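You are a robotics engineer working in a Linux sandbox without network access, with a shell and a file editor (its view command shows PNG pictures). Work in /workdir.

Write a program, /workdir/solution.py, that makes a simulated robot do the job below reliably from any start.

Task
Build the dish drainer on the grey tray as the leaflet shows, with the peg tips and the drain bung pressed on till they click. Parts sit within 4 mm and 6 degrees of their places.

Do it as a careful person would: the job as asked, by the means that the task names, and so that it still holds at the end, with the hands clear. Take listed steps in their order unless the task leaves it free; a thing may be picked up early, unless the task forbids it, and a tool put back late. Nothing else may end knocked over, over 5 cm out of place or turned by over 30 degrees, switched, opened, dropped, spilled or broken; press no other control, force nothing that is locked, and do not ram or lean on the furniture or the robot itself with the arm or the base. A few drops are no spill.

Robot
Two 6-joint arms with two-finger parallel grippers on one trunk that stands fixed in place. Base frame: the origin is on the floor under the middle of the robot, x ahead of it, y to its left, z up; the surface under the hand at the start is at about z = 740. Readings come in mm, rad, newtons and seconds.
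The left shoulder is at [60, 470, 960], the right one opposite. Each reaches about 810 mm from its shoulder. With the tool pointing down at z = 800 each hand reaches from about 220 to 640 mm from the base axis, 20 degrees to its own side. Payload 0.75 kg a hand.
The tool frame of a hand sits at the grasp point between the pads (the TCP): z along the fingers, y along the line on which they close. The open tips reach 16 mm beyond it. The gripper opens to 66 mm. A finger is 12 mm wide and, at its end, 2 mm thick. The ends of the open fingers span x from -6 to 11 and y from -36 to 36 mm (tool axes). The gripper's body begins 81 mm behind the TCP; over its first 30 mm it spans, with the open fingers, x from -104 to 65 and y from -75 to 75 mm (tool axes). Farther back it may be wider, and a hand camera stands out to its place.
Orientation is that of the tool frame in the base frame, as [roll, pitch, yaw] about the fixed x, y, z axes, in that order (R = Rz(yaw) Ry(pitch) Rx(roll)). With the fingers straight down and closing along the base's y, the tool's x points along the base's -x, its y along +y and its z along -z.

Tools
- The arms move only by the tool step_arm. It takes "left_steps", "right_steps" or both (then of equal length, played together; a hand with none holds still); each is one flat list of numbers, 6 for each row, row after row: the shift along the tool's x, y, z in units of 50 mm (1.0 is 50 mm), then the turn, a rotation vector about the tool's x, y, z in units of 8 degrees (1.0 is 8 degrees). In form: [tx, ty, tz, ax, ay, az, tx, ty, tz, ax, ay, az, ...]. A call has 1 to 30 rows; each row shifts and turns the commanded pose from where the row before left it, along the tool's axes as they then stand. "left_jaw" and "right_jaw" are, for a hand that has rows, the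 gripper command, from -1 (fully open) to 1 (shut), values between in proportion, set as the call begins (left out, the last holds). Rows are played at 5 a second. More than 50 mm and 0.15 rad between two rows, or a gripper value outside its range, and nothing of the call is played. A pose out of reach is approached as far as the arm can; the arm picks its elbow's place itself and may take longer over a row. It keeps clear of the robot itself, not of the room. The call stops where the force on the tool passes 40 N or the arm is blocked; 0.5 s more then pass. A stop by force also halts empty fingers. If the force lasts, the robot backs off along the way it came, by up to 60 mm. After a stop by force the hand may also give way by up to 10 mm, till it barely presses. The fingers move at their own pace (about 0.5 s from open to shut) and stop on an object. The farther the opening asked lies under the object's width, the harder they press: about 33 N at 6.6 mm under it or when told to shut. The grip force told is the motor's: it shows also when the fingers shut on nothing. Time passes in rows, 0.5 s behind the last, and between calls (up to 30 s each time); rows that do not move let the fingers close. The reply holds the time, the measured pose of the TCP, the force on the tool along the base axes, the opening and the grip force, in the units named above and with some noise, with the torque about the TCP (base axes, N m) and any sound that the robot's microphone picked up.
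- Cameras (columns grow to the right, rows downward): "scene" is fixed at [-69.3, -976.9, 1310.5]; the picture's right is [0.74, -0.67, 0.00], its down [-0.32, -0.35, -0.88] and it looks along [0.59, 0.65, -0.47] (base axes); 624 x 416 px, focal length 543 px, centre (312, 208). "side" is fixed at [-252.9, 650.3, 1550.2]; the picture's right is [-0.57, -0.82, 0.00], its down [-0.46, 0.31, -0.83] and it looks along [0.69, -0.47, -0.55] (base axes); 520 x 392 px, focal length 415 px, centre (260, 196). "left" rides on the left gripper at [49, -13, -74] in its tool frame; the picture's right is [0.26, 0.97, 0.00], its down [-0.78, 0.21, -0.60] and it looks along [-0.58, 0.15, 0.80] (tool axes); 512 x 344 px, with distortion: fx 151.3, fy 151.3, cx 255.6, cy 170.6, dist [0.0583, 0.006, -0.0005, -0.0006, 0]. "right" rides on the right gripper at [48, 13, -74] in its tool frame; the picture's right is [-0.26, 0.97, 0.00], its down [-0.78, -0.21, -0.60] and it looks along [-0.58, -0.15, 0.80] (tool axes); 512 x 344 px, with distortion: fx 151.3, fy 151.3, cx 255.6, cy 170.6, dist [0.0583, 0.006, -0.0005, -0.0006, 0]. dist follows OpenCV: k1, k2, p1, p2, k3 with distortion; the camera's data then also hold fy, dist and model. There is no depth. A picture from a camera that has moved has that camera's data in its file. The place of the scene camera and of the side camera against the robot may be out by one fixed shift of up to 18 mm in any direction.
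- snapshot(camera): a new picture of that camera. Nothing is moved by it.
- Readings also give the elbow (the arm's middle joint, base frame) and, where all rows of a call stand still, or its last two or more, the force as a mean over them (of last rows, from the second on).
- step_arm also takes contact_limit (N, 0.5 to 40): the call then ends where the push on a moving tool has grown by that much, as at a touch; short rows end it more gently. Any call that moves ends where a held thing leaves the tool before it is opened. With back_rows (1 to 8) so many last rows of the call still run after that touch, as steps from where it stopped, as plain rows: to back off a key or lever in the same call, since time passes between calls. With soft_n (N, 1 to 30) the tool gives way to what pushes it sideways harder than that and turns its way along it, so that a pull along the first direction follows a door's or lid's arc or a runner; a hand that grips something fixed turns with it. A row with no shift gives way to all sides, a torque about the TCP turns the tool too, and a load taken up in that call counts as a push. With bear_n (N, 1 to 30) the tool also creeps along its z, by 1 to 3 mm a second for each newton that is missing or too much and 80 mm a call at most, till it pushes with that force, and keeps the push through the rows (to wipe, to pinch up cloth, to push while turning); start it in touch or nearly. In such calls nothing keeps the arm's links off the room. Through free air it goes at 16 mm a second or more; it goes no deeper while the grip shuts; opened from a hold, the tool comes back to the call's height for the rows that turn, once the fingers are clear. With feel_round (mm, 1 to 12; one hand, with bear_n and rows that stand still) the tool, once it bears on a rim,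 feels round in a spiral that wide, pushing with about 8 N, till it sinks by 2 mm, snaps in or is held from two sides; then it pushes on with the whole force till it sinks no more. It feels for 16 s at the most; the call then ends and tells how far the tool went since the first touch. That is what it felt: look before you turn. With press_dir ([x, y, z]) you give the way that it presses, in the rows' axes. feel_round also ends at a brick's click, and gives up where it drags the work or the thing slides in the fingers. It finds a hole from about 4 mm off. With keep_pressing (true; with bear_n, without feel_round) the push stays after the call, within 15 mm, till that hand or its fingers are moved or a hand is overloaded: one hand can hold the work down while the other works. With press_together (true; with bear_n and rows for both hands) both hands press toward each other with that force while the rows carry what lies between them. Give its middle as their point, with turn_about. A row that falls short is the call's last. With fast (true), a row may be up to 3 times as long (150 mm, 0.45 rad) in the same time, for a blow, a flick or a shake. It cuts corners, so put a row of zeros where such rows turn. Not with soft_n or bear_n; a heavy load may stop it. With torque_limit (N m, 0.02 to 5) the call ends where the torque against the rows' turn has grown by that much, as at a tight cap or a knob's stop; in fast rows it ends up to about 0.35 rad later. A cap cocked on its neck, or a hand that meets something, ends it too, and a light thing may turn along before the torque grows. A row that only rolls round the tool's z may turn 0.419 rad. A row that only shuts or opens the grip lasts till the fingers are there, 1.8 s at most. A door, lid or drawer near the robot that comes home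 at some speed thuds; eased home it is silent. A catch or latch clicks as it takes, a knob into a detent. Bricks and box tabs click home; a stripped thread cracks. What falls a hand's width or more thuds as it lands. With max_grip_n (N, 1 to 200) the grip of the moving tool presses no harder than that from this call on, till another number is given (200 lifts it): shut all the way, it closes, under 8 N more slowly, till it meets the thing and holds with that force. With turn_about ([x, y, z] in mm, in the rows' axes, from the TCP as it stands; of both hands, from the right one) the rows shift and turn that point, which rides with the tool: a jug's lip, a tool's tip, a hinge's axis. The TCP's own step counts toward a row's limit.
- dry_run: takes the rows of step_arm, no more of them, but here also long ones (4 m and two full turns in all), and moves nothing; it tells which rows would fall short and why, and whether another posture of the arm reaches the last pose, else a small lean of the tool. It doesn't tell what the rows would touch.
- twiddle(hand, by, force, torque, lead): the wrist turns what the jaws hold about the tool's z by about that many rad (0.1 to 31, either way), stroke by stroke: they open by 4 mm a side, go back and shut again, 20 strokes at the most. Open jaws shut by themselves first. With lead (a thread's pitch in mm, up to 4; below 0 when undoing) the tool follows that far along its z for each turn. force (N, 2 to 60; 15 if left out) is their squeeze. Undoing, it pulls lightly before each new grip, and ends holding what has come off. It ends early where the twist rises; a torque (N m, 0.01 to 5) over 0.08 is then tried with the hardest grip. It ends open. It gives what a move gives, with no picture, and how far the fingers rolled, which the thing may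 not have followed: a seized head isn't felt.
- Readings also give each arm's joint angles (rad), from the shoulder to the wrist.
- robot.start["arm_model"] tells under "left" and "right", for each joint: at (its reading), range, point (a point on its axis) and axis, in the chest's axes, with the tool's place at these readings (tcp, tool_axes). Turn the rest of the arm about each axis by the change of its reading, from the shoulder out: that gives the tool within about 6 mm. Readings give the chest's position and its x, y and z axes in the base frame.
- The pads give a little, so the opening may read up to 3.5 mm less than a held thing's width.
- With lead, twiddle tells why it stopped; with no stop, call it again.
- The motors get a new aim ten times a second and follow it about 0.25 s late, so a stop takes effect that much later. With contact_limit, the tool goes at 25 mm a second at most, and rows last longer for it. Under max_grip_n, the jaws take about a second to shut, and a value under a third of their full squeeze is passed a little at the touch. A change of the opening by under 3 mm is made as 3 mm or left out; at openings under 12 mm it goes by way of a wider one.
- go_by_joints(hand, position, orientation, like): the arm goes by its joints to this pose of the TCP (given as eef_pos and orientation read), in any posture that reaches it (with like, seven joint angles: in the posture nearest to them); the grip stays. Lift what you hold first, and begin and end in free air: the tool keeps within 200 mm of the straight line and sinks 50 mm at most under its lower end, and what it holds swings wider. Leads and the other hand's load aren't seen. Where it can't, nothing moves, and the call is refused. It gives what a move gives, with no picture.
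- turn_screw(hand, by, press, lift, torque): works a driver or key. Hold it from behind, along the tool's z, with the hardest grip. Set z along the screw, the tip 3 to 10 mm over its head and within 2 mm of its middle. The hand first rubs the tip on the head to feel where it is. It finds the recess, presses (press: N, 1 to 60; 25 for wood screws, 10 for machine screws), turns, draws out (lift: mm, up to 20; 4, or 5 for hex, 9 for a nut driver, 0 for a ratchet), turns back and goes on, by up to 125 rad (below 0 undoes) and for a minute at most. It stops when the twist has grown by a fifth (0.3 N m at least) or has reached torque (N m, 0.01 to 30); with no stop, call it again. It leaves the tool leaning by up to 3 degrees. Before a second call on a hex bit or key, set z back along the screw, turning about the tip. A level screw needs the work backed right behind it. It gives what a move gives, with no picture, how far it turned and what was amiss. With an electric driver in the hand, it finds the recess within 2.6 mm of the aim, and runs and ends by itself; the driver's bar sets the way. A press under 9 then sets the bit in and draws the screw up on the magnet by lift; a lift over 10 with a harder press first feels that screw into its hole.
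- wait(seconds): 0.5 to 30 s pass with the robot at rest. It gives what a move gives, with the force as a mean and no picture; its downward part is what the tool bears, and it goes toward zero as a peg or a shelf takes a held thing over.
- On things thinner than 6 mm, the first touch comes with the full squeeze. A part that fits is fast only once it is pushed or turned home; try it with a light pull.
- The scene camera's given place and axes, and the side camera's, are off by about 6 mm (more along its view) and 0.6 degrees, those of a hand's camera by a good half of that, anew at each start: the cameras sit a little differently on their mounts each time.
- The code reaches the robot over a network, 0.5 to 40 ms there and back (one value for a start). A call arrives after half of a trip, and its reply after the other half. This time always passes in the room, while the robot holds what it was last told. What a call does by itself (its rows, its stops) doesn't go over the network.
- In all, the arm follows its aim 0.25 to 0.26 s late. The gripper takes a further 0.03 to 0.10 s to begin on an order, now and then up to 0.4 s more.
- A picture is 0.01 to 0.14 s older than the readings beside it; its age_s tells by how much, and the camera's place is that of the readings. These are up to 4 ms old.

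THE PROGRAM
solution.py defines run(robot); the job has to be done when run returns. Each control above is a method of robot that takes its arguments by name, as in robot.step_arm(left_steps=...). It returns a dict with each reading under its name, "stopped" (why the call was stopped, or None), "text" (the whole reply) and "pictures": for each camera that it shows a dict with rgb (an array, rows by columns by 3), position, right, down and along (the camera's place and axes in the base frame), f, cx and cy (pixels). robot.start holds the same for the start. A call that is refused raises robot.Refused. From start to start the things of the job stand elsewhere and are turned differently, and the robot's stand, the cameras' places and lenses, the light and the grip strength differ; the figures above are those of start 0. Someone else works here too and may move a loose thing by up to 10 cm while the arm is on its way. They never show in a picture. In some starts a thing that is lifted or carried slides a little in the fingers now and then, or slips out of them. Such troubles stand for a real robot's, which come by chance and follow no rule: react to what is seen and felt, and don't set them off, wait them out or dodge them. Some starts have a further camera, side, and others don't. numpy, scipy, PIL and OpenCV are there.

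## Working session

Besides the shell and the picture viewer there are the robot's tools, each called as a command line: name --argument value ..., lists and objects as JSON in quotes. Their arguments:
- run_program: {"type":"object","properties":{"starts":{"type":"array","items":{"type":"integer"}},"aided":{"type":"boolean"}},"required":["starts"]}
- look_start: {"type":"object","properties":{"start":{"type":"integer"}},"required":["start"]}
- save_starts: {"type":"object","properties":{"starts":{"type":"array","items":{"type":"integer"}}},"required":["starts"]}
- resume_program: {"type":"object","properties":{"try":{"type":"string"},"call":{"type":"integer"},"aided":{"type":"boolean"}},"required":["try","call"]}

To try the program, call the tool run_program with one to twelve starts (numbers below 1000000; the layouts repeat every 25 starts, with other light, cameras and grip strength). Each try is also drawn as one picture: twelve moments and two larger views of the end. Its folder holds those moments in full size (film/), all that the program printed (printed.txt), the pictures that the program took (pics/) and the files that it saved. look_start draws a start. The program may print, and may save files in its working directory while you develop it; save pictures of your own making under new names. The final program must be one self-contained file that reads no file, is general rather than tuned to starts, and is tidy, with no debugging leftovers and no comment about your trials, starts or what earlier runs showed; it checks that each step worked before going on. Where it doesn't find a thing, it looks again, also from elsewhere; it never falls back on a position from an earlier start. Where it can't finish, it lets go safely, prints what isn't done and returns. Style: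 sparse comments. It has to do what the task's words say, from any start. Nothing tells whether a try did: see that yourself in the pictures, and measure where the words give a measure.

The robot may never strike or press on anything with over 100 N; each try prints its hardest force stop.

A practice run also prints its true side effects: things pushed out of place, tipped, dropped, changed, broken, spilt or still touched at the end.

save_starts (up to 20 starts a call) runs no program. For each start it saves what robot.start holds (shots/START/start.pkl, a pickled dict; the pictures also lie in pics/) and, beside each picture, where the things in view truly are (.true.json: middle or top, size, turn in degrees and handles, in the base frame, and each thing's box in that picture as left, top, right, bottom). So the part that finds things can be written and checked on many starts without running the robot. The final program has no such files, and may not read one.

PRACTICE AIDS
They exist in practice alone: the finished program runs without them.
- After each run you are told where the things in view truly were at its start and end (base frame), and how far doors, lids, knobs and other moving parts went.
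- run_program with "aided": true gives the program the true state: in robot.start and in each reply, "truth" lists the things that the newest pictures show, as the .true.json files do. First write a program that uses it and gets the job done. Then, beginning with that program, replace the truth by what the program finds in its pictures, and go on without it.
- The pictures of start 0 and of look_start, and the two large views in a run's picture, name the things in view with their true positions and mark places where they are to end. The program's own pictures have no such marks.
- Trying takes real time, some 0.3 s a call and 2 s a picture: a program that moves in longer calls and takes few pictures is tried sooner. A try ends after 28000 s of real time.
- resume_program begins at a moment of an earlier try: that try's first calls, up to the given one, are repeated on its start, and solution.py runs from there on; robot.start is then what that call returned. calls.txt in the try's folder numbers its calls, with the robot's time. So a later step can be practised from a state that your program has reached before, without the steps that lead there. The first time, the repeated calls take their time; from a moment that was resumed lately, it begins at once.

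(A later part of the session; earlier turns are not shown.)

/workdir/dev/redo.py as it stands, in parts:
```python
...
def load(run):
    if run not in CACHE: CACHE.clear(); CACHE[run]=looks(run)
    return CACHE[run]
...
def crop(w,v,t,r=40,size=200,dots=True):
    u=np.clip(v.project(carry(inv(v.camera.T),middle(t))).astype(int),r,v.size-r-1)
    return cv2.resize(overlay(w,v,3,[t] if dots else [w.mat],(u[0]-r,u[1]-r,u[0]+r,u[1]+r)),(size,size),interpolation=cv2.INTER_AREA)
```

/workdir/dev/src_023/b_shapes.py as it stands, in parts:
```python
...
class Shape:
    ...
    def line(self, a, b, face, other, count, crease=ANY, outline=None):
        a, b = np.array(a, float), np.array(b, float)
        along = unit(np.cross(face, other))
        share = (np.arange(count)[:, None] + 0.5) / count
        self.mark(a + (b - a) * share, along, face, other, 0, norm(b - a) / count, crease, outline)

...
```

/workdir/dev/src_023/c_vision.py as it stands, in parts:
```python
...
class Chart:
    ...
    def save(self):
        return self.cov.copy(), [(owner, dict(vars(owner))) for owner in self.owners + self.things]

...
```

View /tmp/end_a.png

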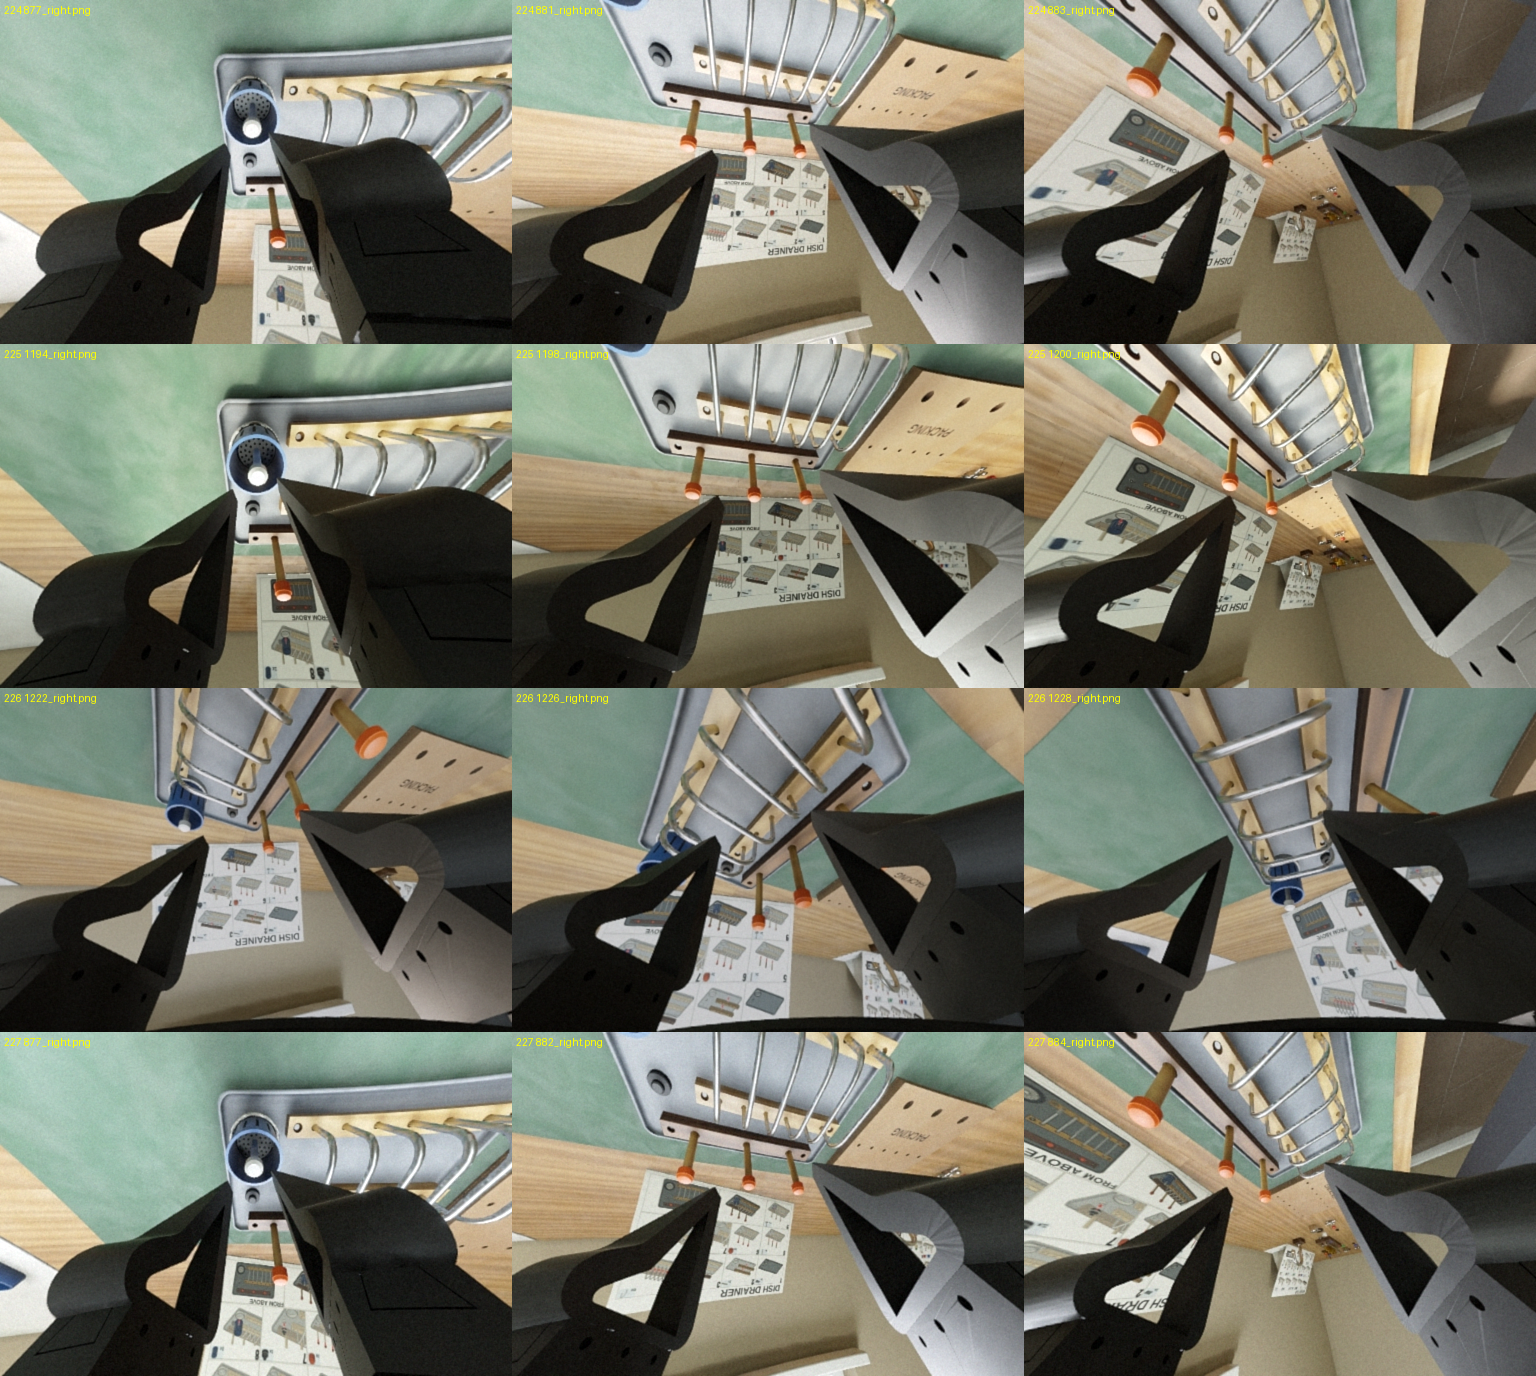

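View /tmp/end_b.png

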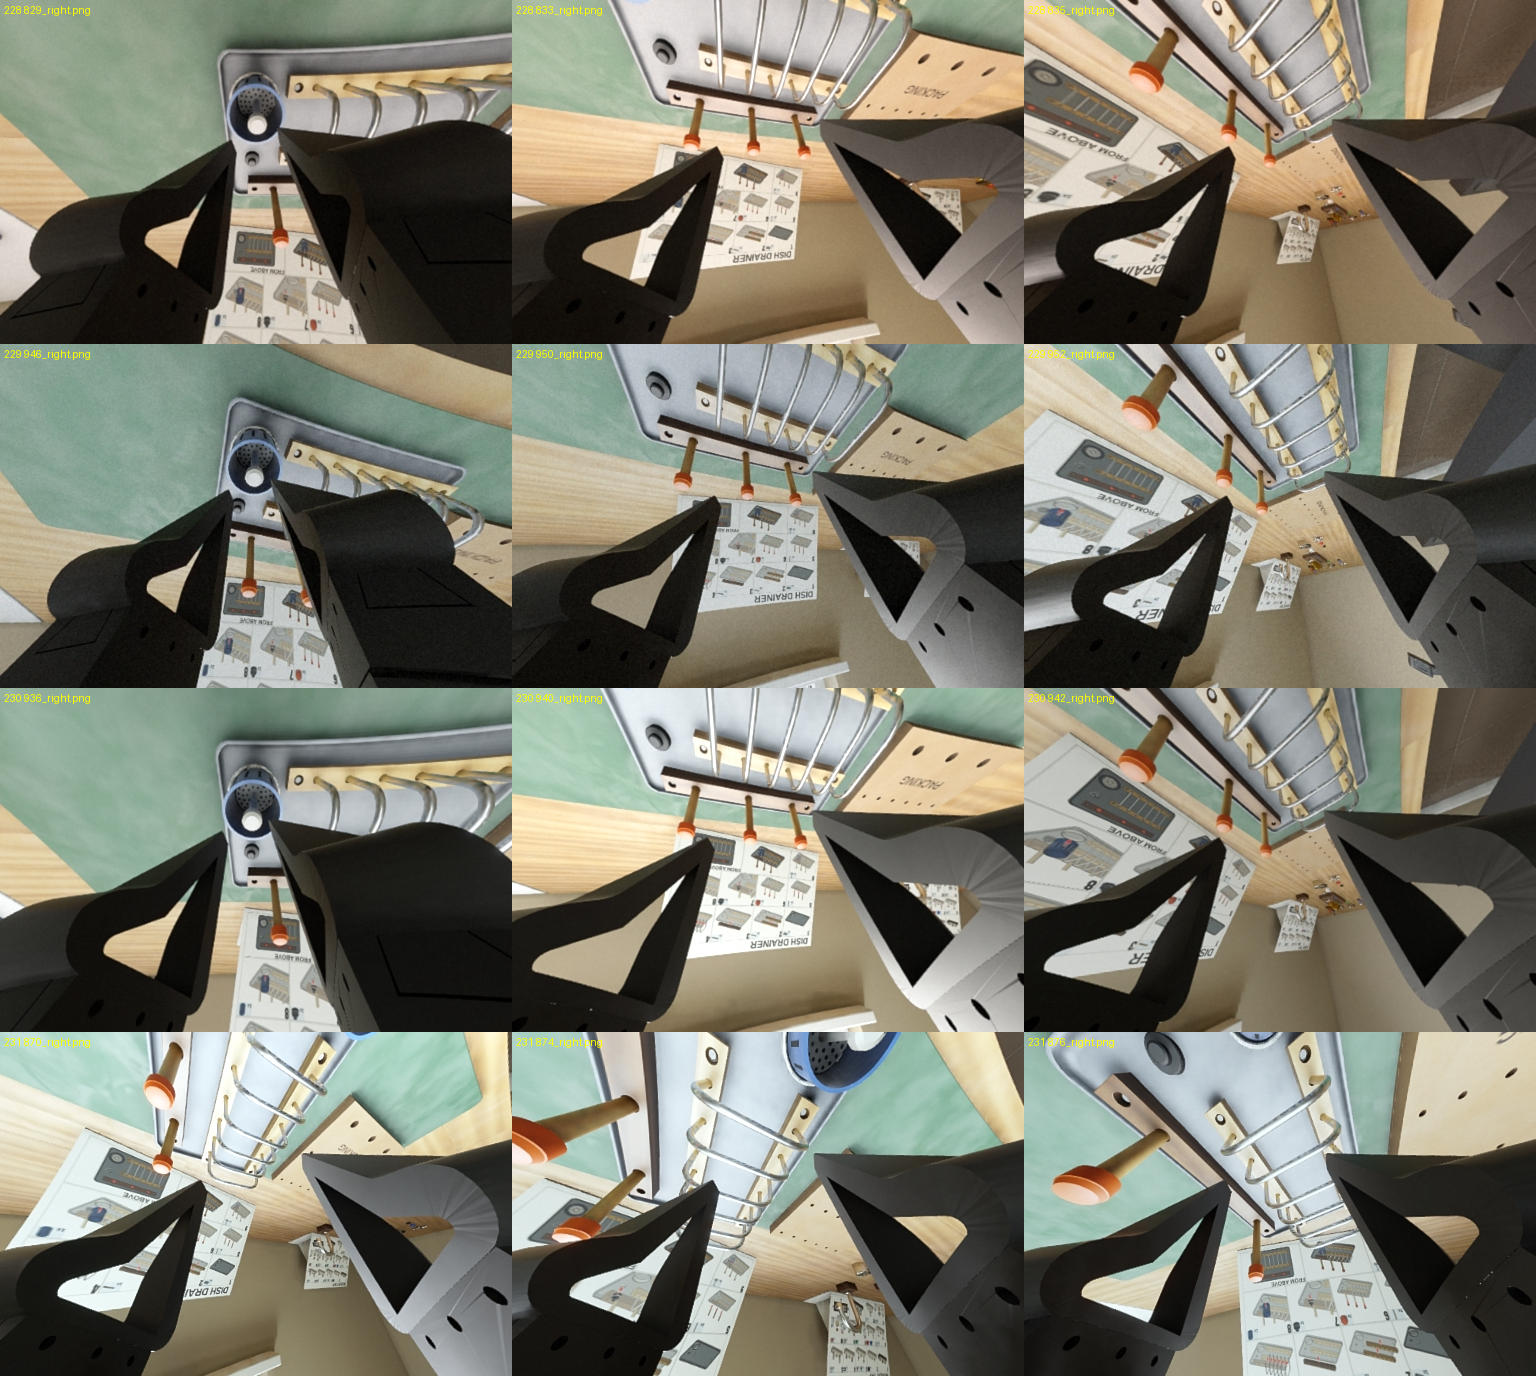

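View /tmp/end_c.png

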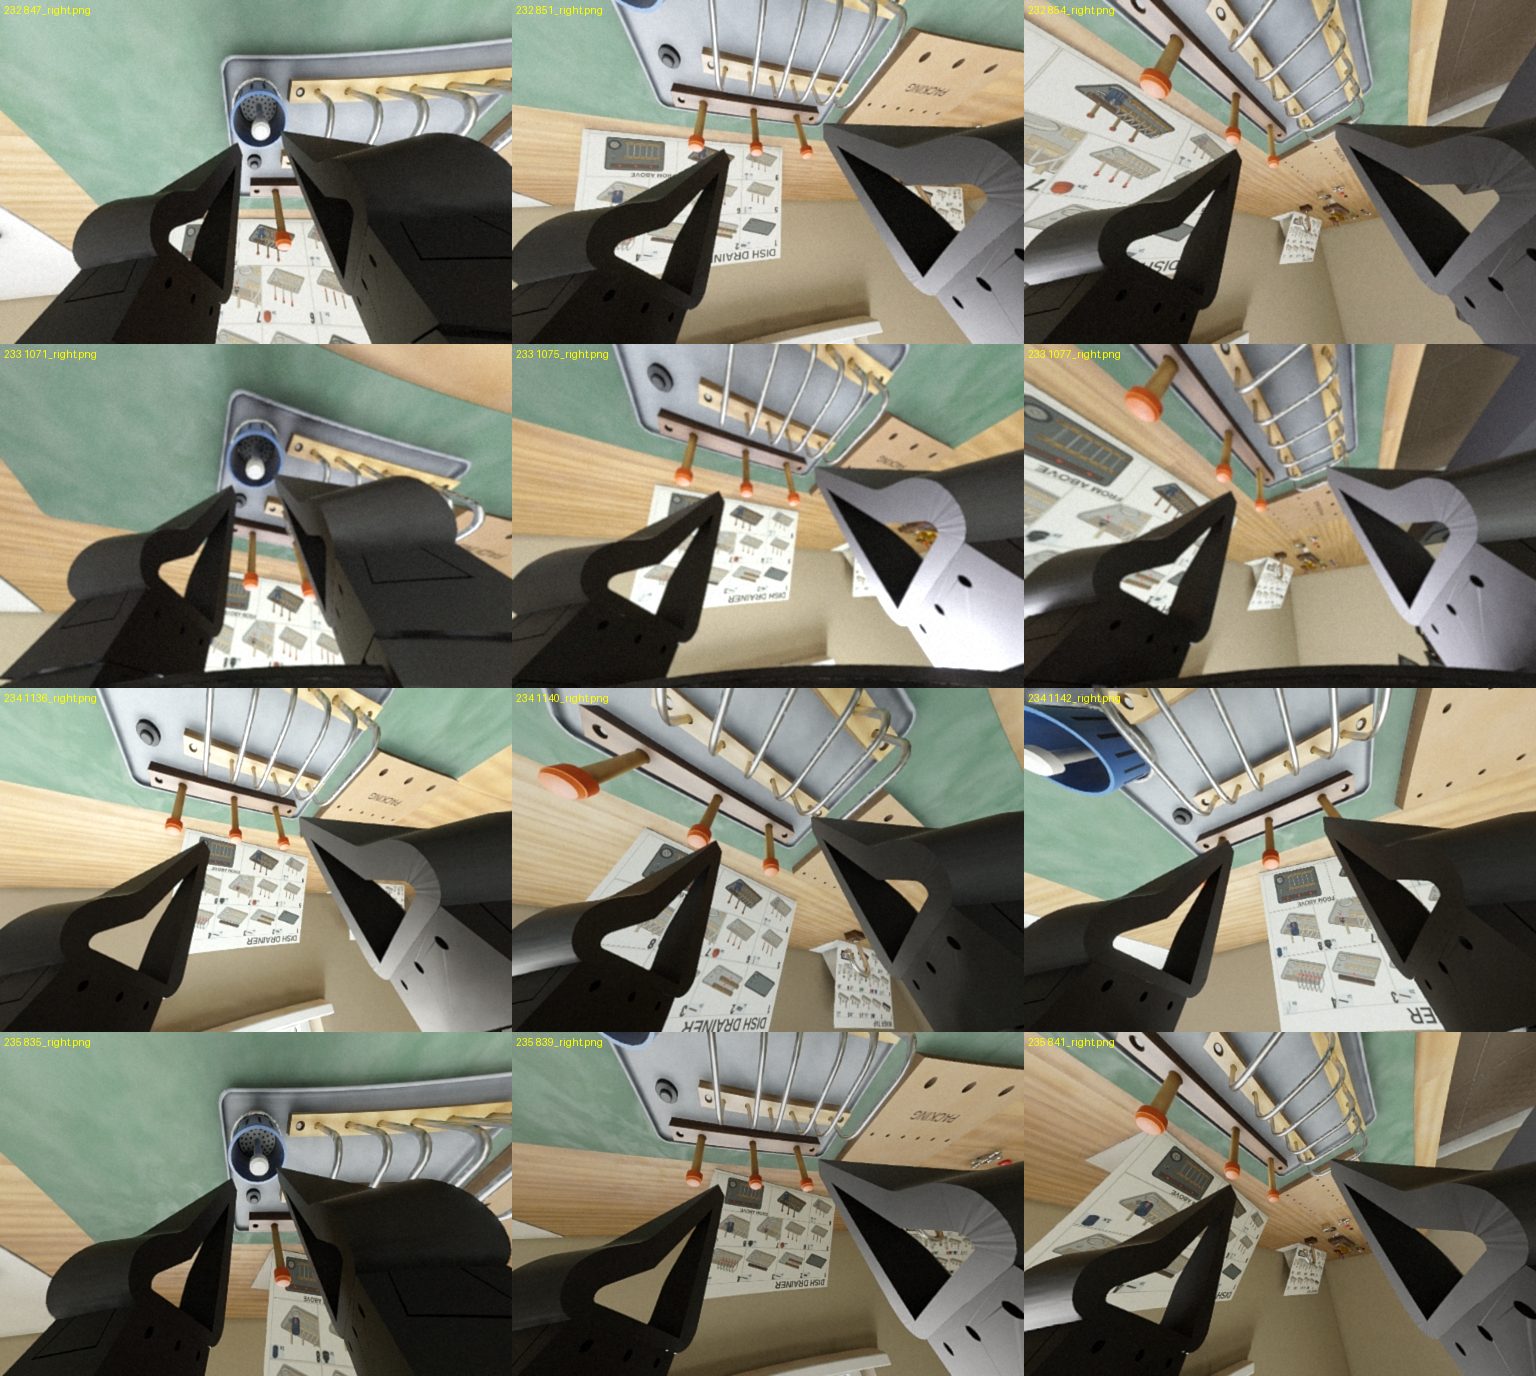

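```bash
cd /workdir; cat runs/023_start224/pics/883_right.json | head -c 600; echo; python - <<'E'
import glob,os,json
import numpy as np
from PIL import Image, ImageDraw
W=Image.new('RGB',(1600,12*125),'white'); d=ImageDraw.Draw(W)
for r,s in enumerate(range(224,236)):
    fs=sorted(glob.glob(f'runs/023_start{s}/pics/*.json'),key=lambda f:int(os.path.basename(f).split('_')[0]))
    y0=r*125
    d.line([0,y0,1600,y0],fill='grey'); d.text((2,y0+2),str(s),fill='black')
    for i,f in enumerate(fs):
        j=json.load(open(f)); n=os.path.basename(f)
        if 'left' not in n and 'right' not in n: continue
        p=j.get('position') or j.get('pos')
        p=np.array(p)*(1000 if abs(p[2])<5 else 1)
        x=30+i*5; y=y0+62-p[1]*0.11
        c='blue' if 'left' in n else 'red'
        d.ellipse([x-2,y-2,x+2,y+2],fill=c)
        if i%20==0: d.text((x,y0+112),str(i),fill='black')
W.save('/tmp/timeline.png')
E
```

```text
{"position": [407.7, -345.6, 1023.2], "right": [-0.7905, 0.6016, 0.1151], "down": [0.4043, 0.3713, 0.8359], "along": [0.4601, 0.7072, -0.5368], "f": 151.3, "cx": 255.6, "cy": 170.6, "fy": 151.3, "dist": [0.0583, 0.006, -0.0005, -0.0006, 0], "model": "radial", "age_s": 0.024}
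```

View /tmp/timeline.png

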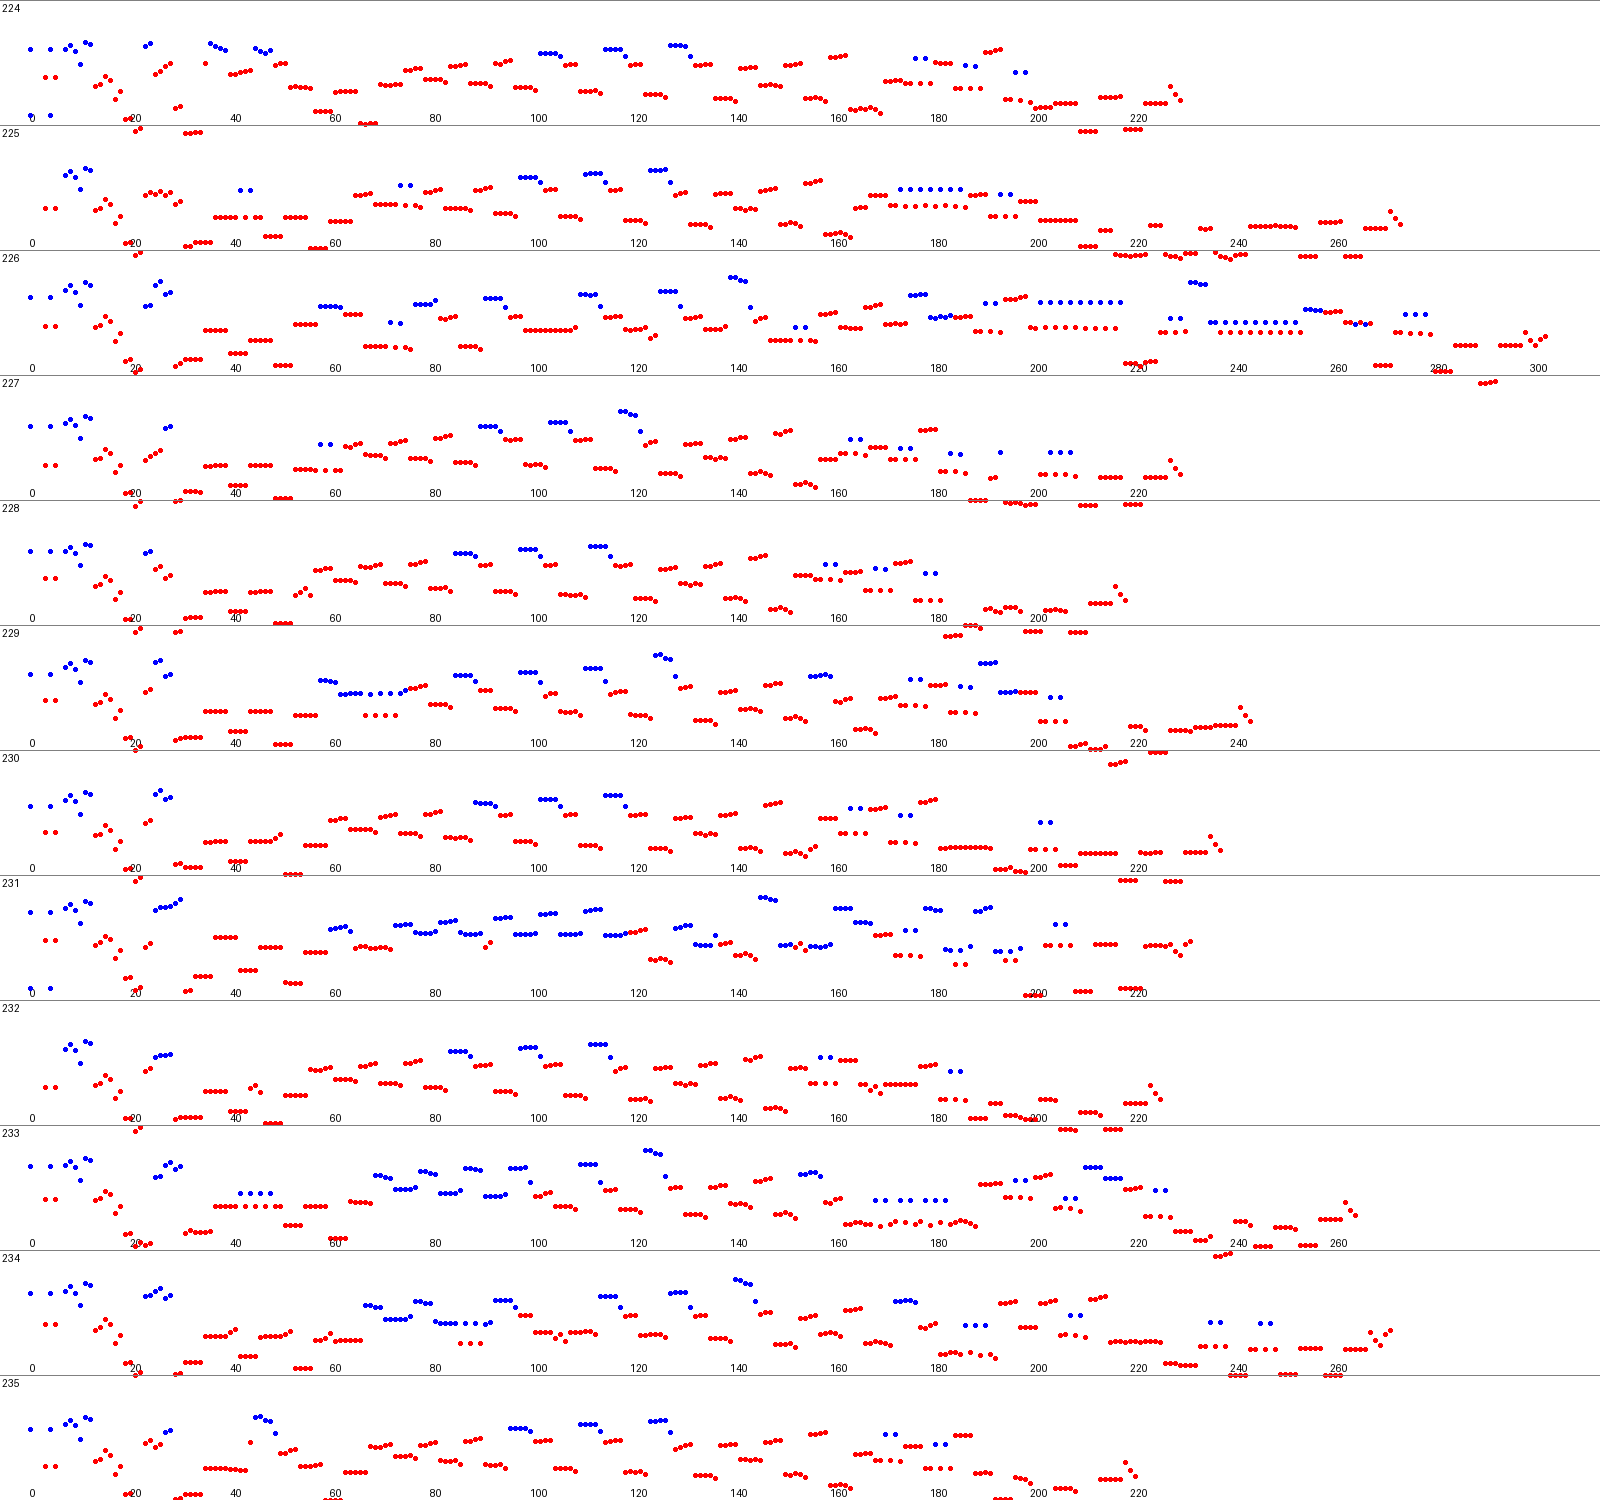

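```bash
cd /workdir; python - <<'E'
import glob,os
from PIL import Image, ImageDraw
def sheet(name,segs):
    ims=[]
    for s,idx in segs:
        fs=sorted(glob.glob(f'runs/023_start{s}/pics/*.png'),key=lambda f:(int(os.path.basename(f).split('_')[0]),f))
        for i in idx:
            im=Image.open(fs[i]).convert('RGB').crop((128,20,384,220)).resize((224,175))
            ImageDraw.Draw(im).text((2,2),f'{s}/{i}',fill=(255,255,0)); ims.append(im)
    n=7; W=Image.new('RGB',(224*n,175*((len(ims)+n-1)//n)))
    for k,im in enumerate(ims): W.paste(im,(224*(k%n),175*(k//n)))
    W.save(f'/tmp/{name}.png')
sheet('s1',[(225,range(199,255))])
sheet('s2',[(226,[i for i in range(194,256) if i not in (202,206,210,238,242,246)])])
sheet('s3',[(233,range(160,188)),(234,range(210,238))])
sheet('s4',[(230,range(178,192)),(232,range(162,176)),(227,range(182,196)),(228,range(184,198))])
E
```

```text
(no output)
```

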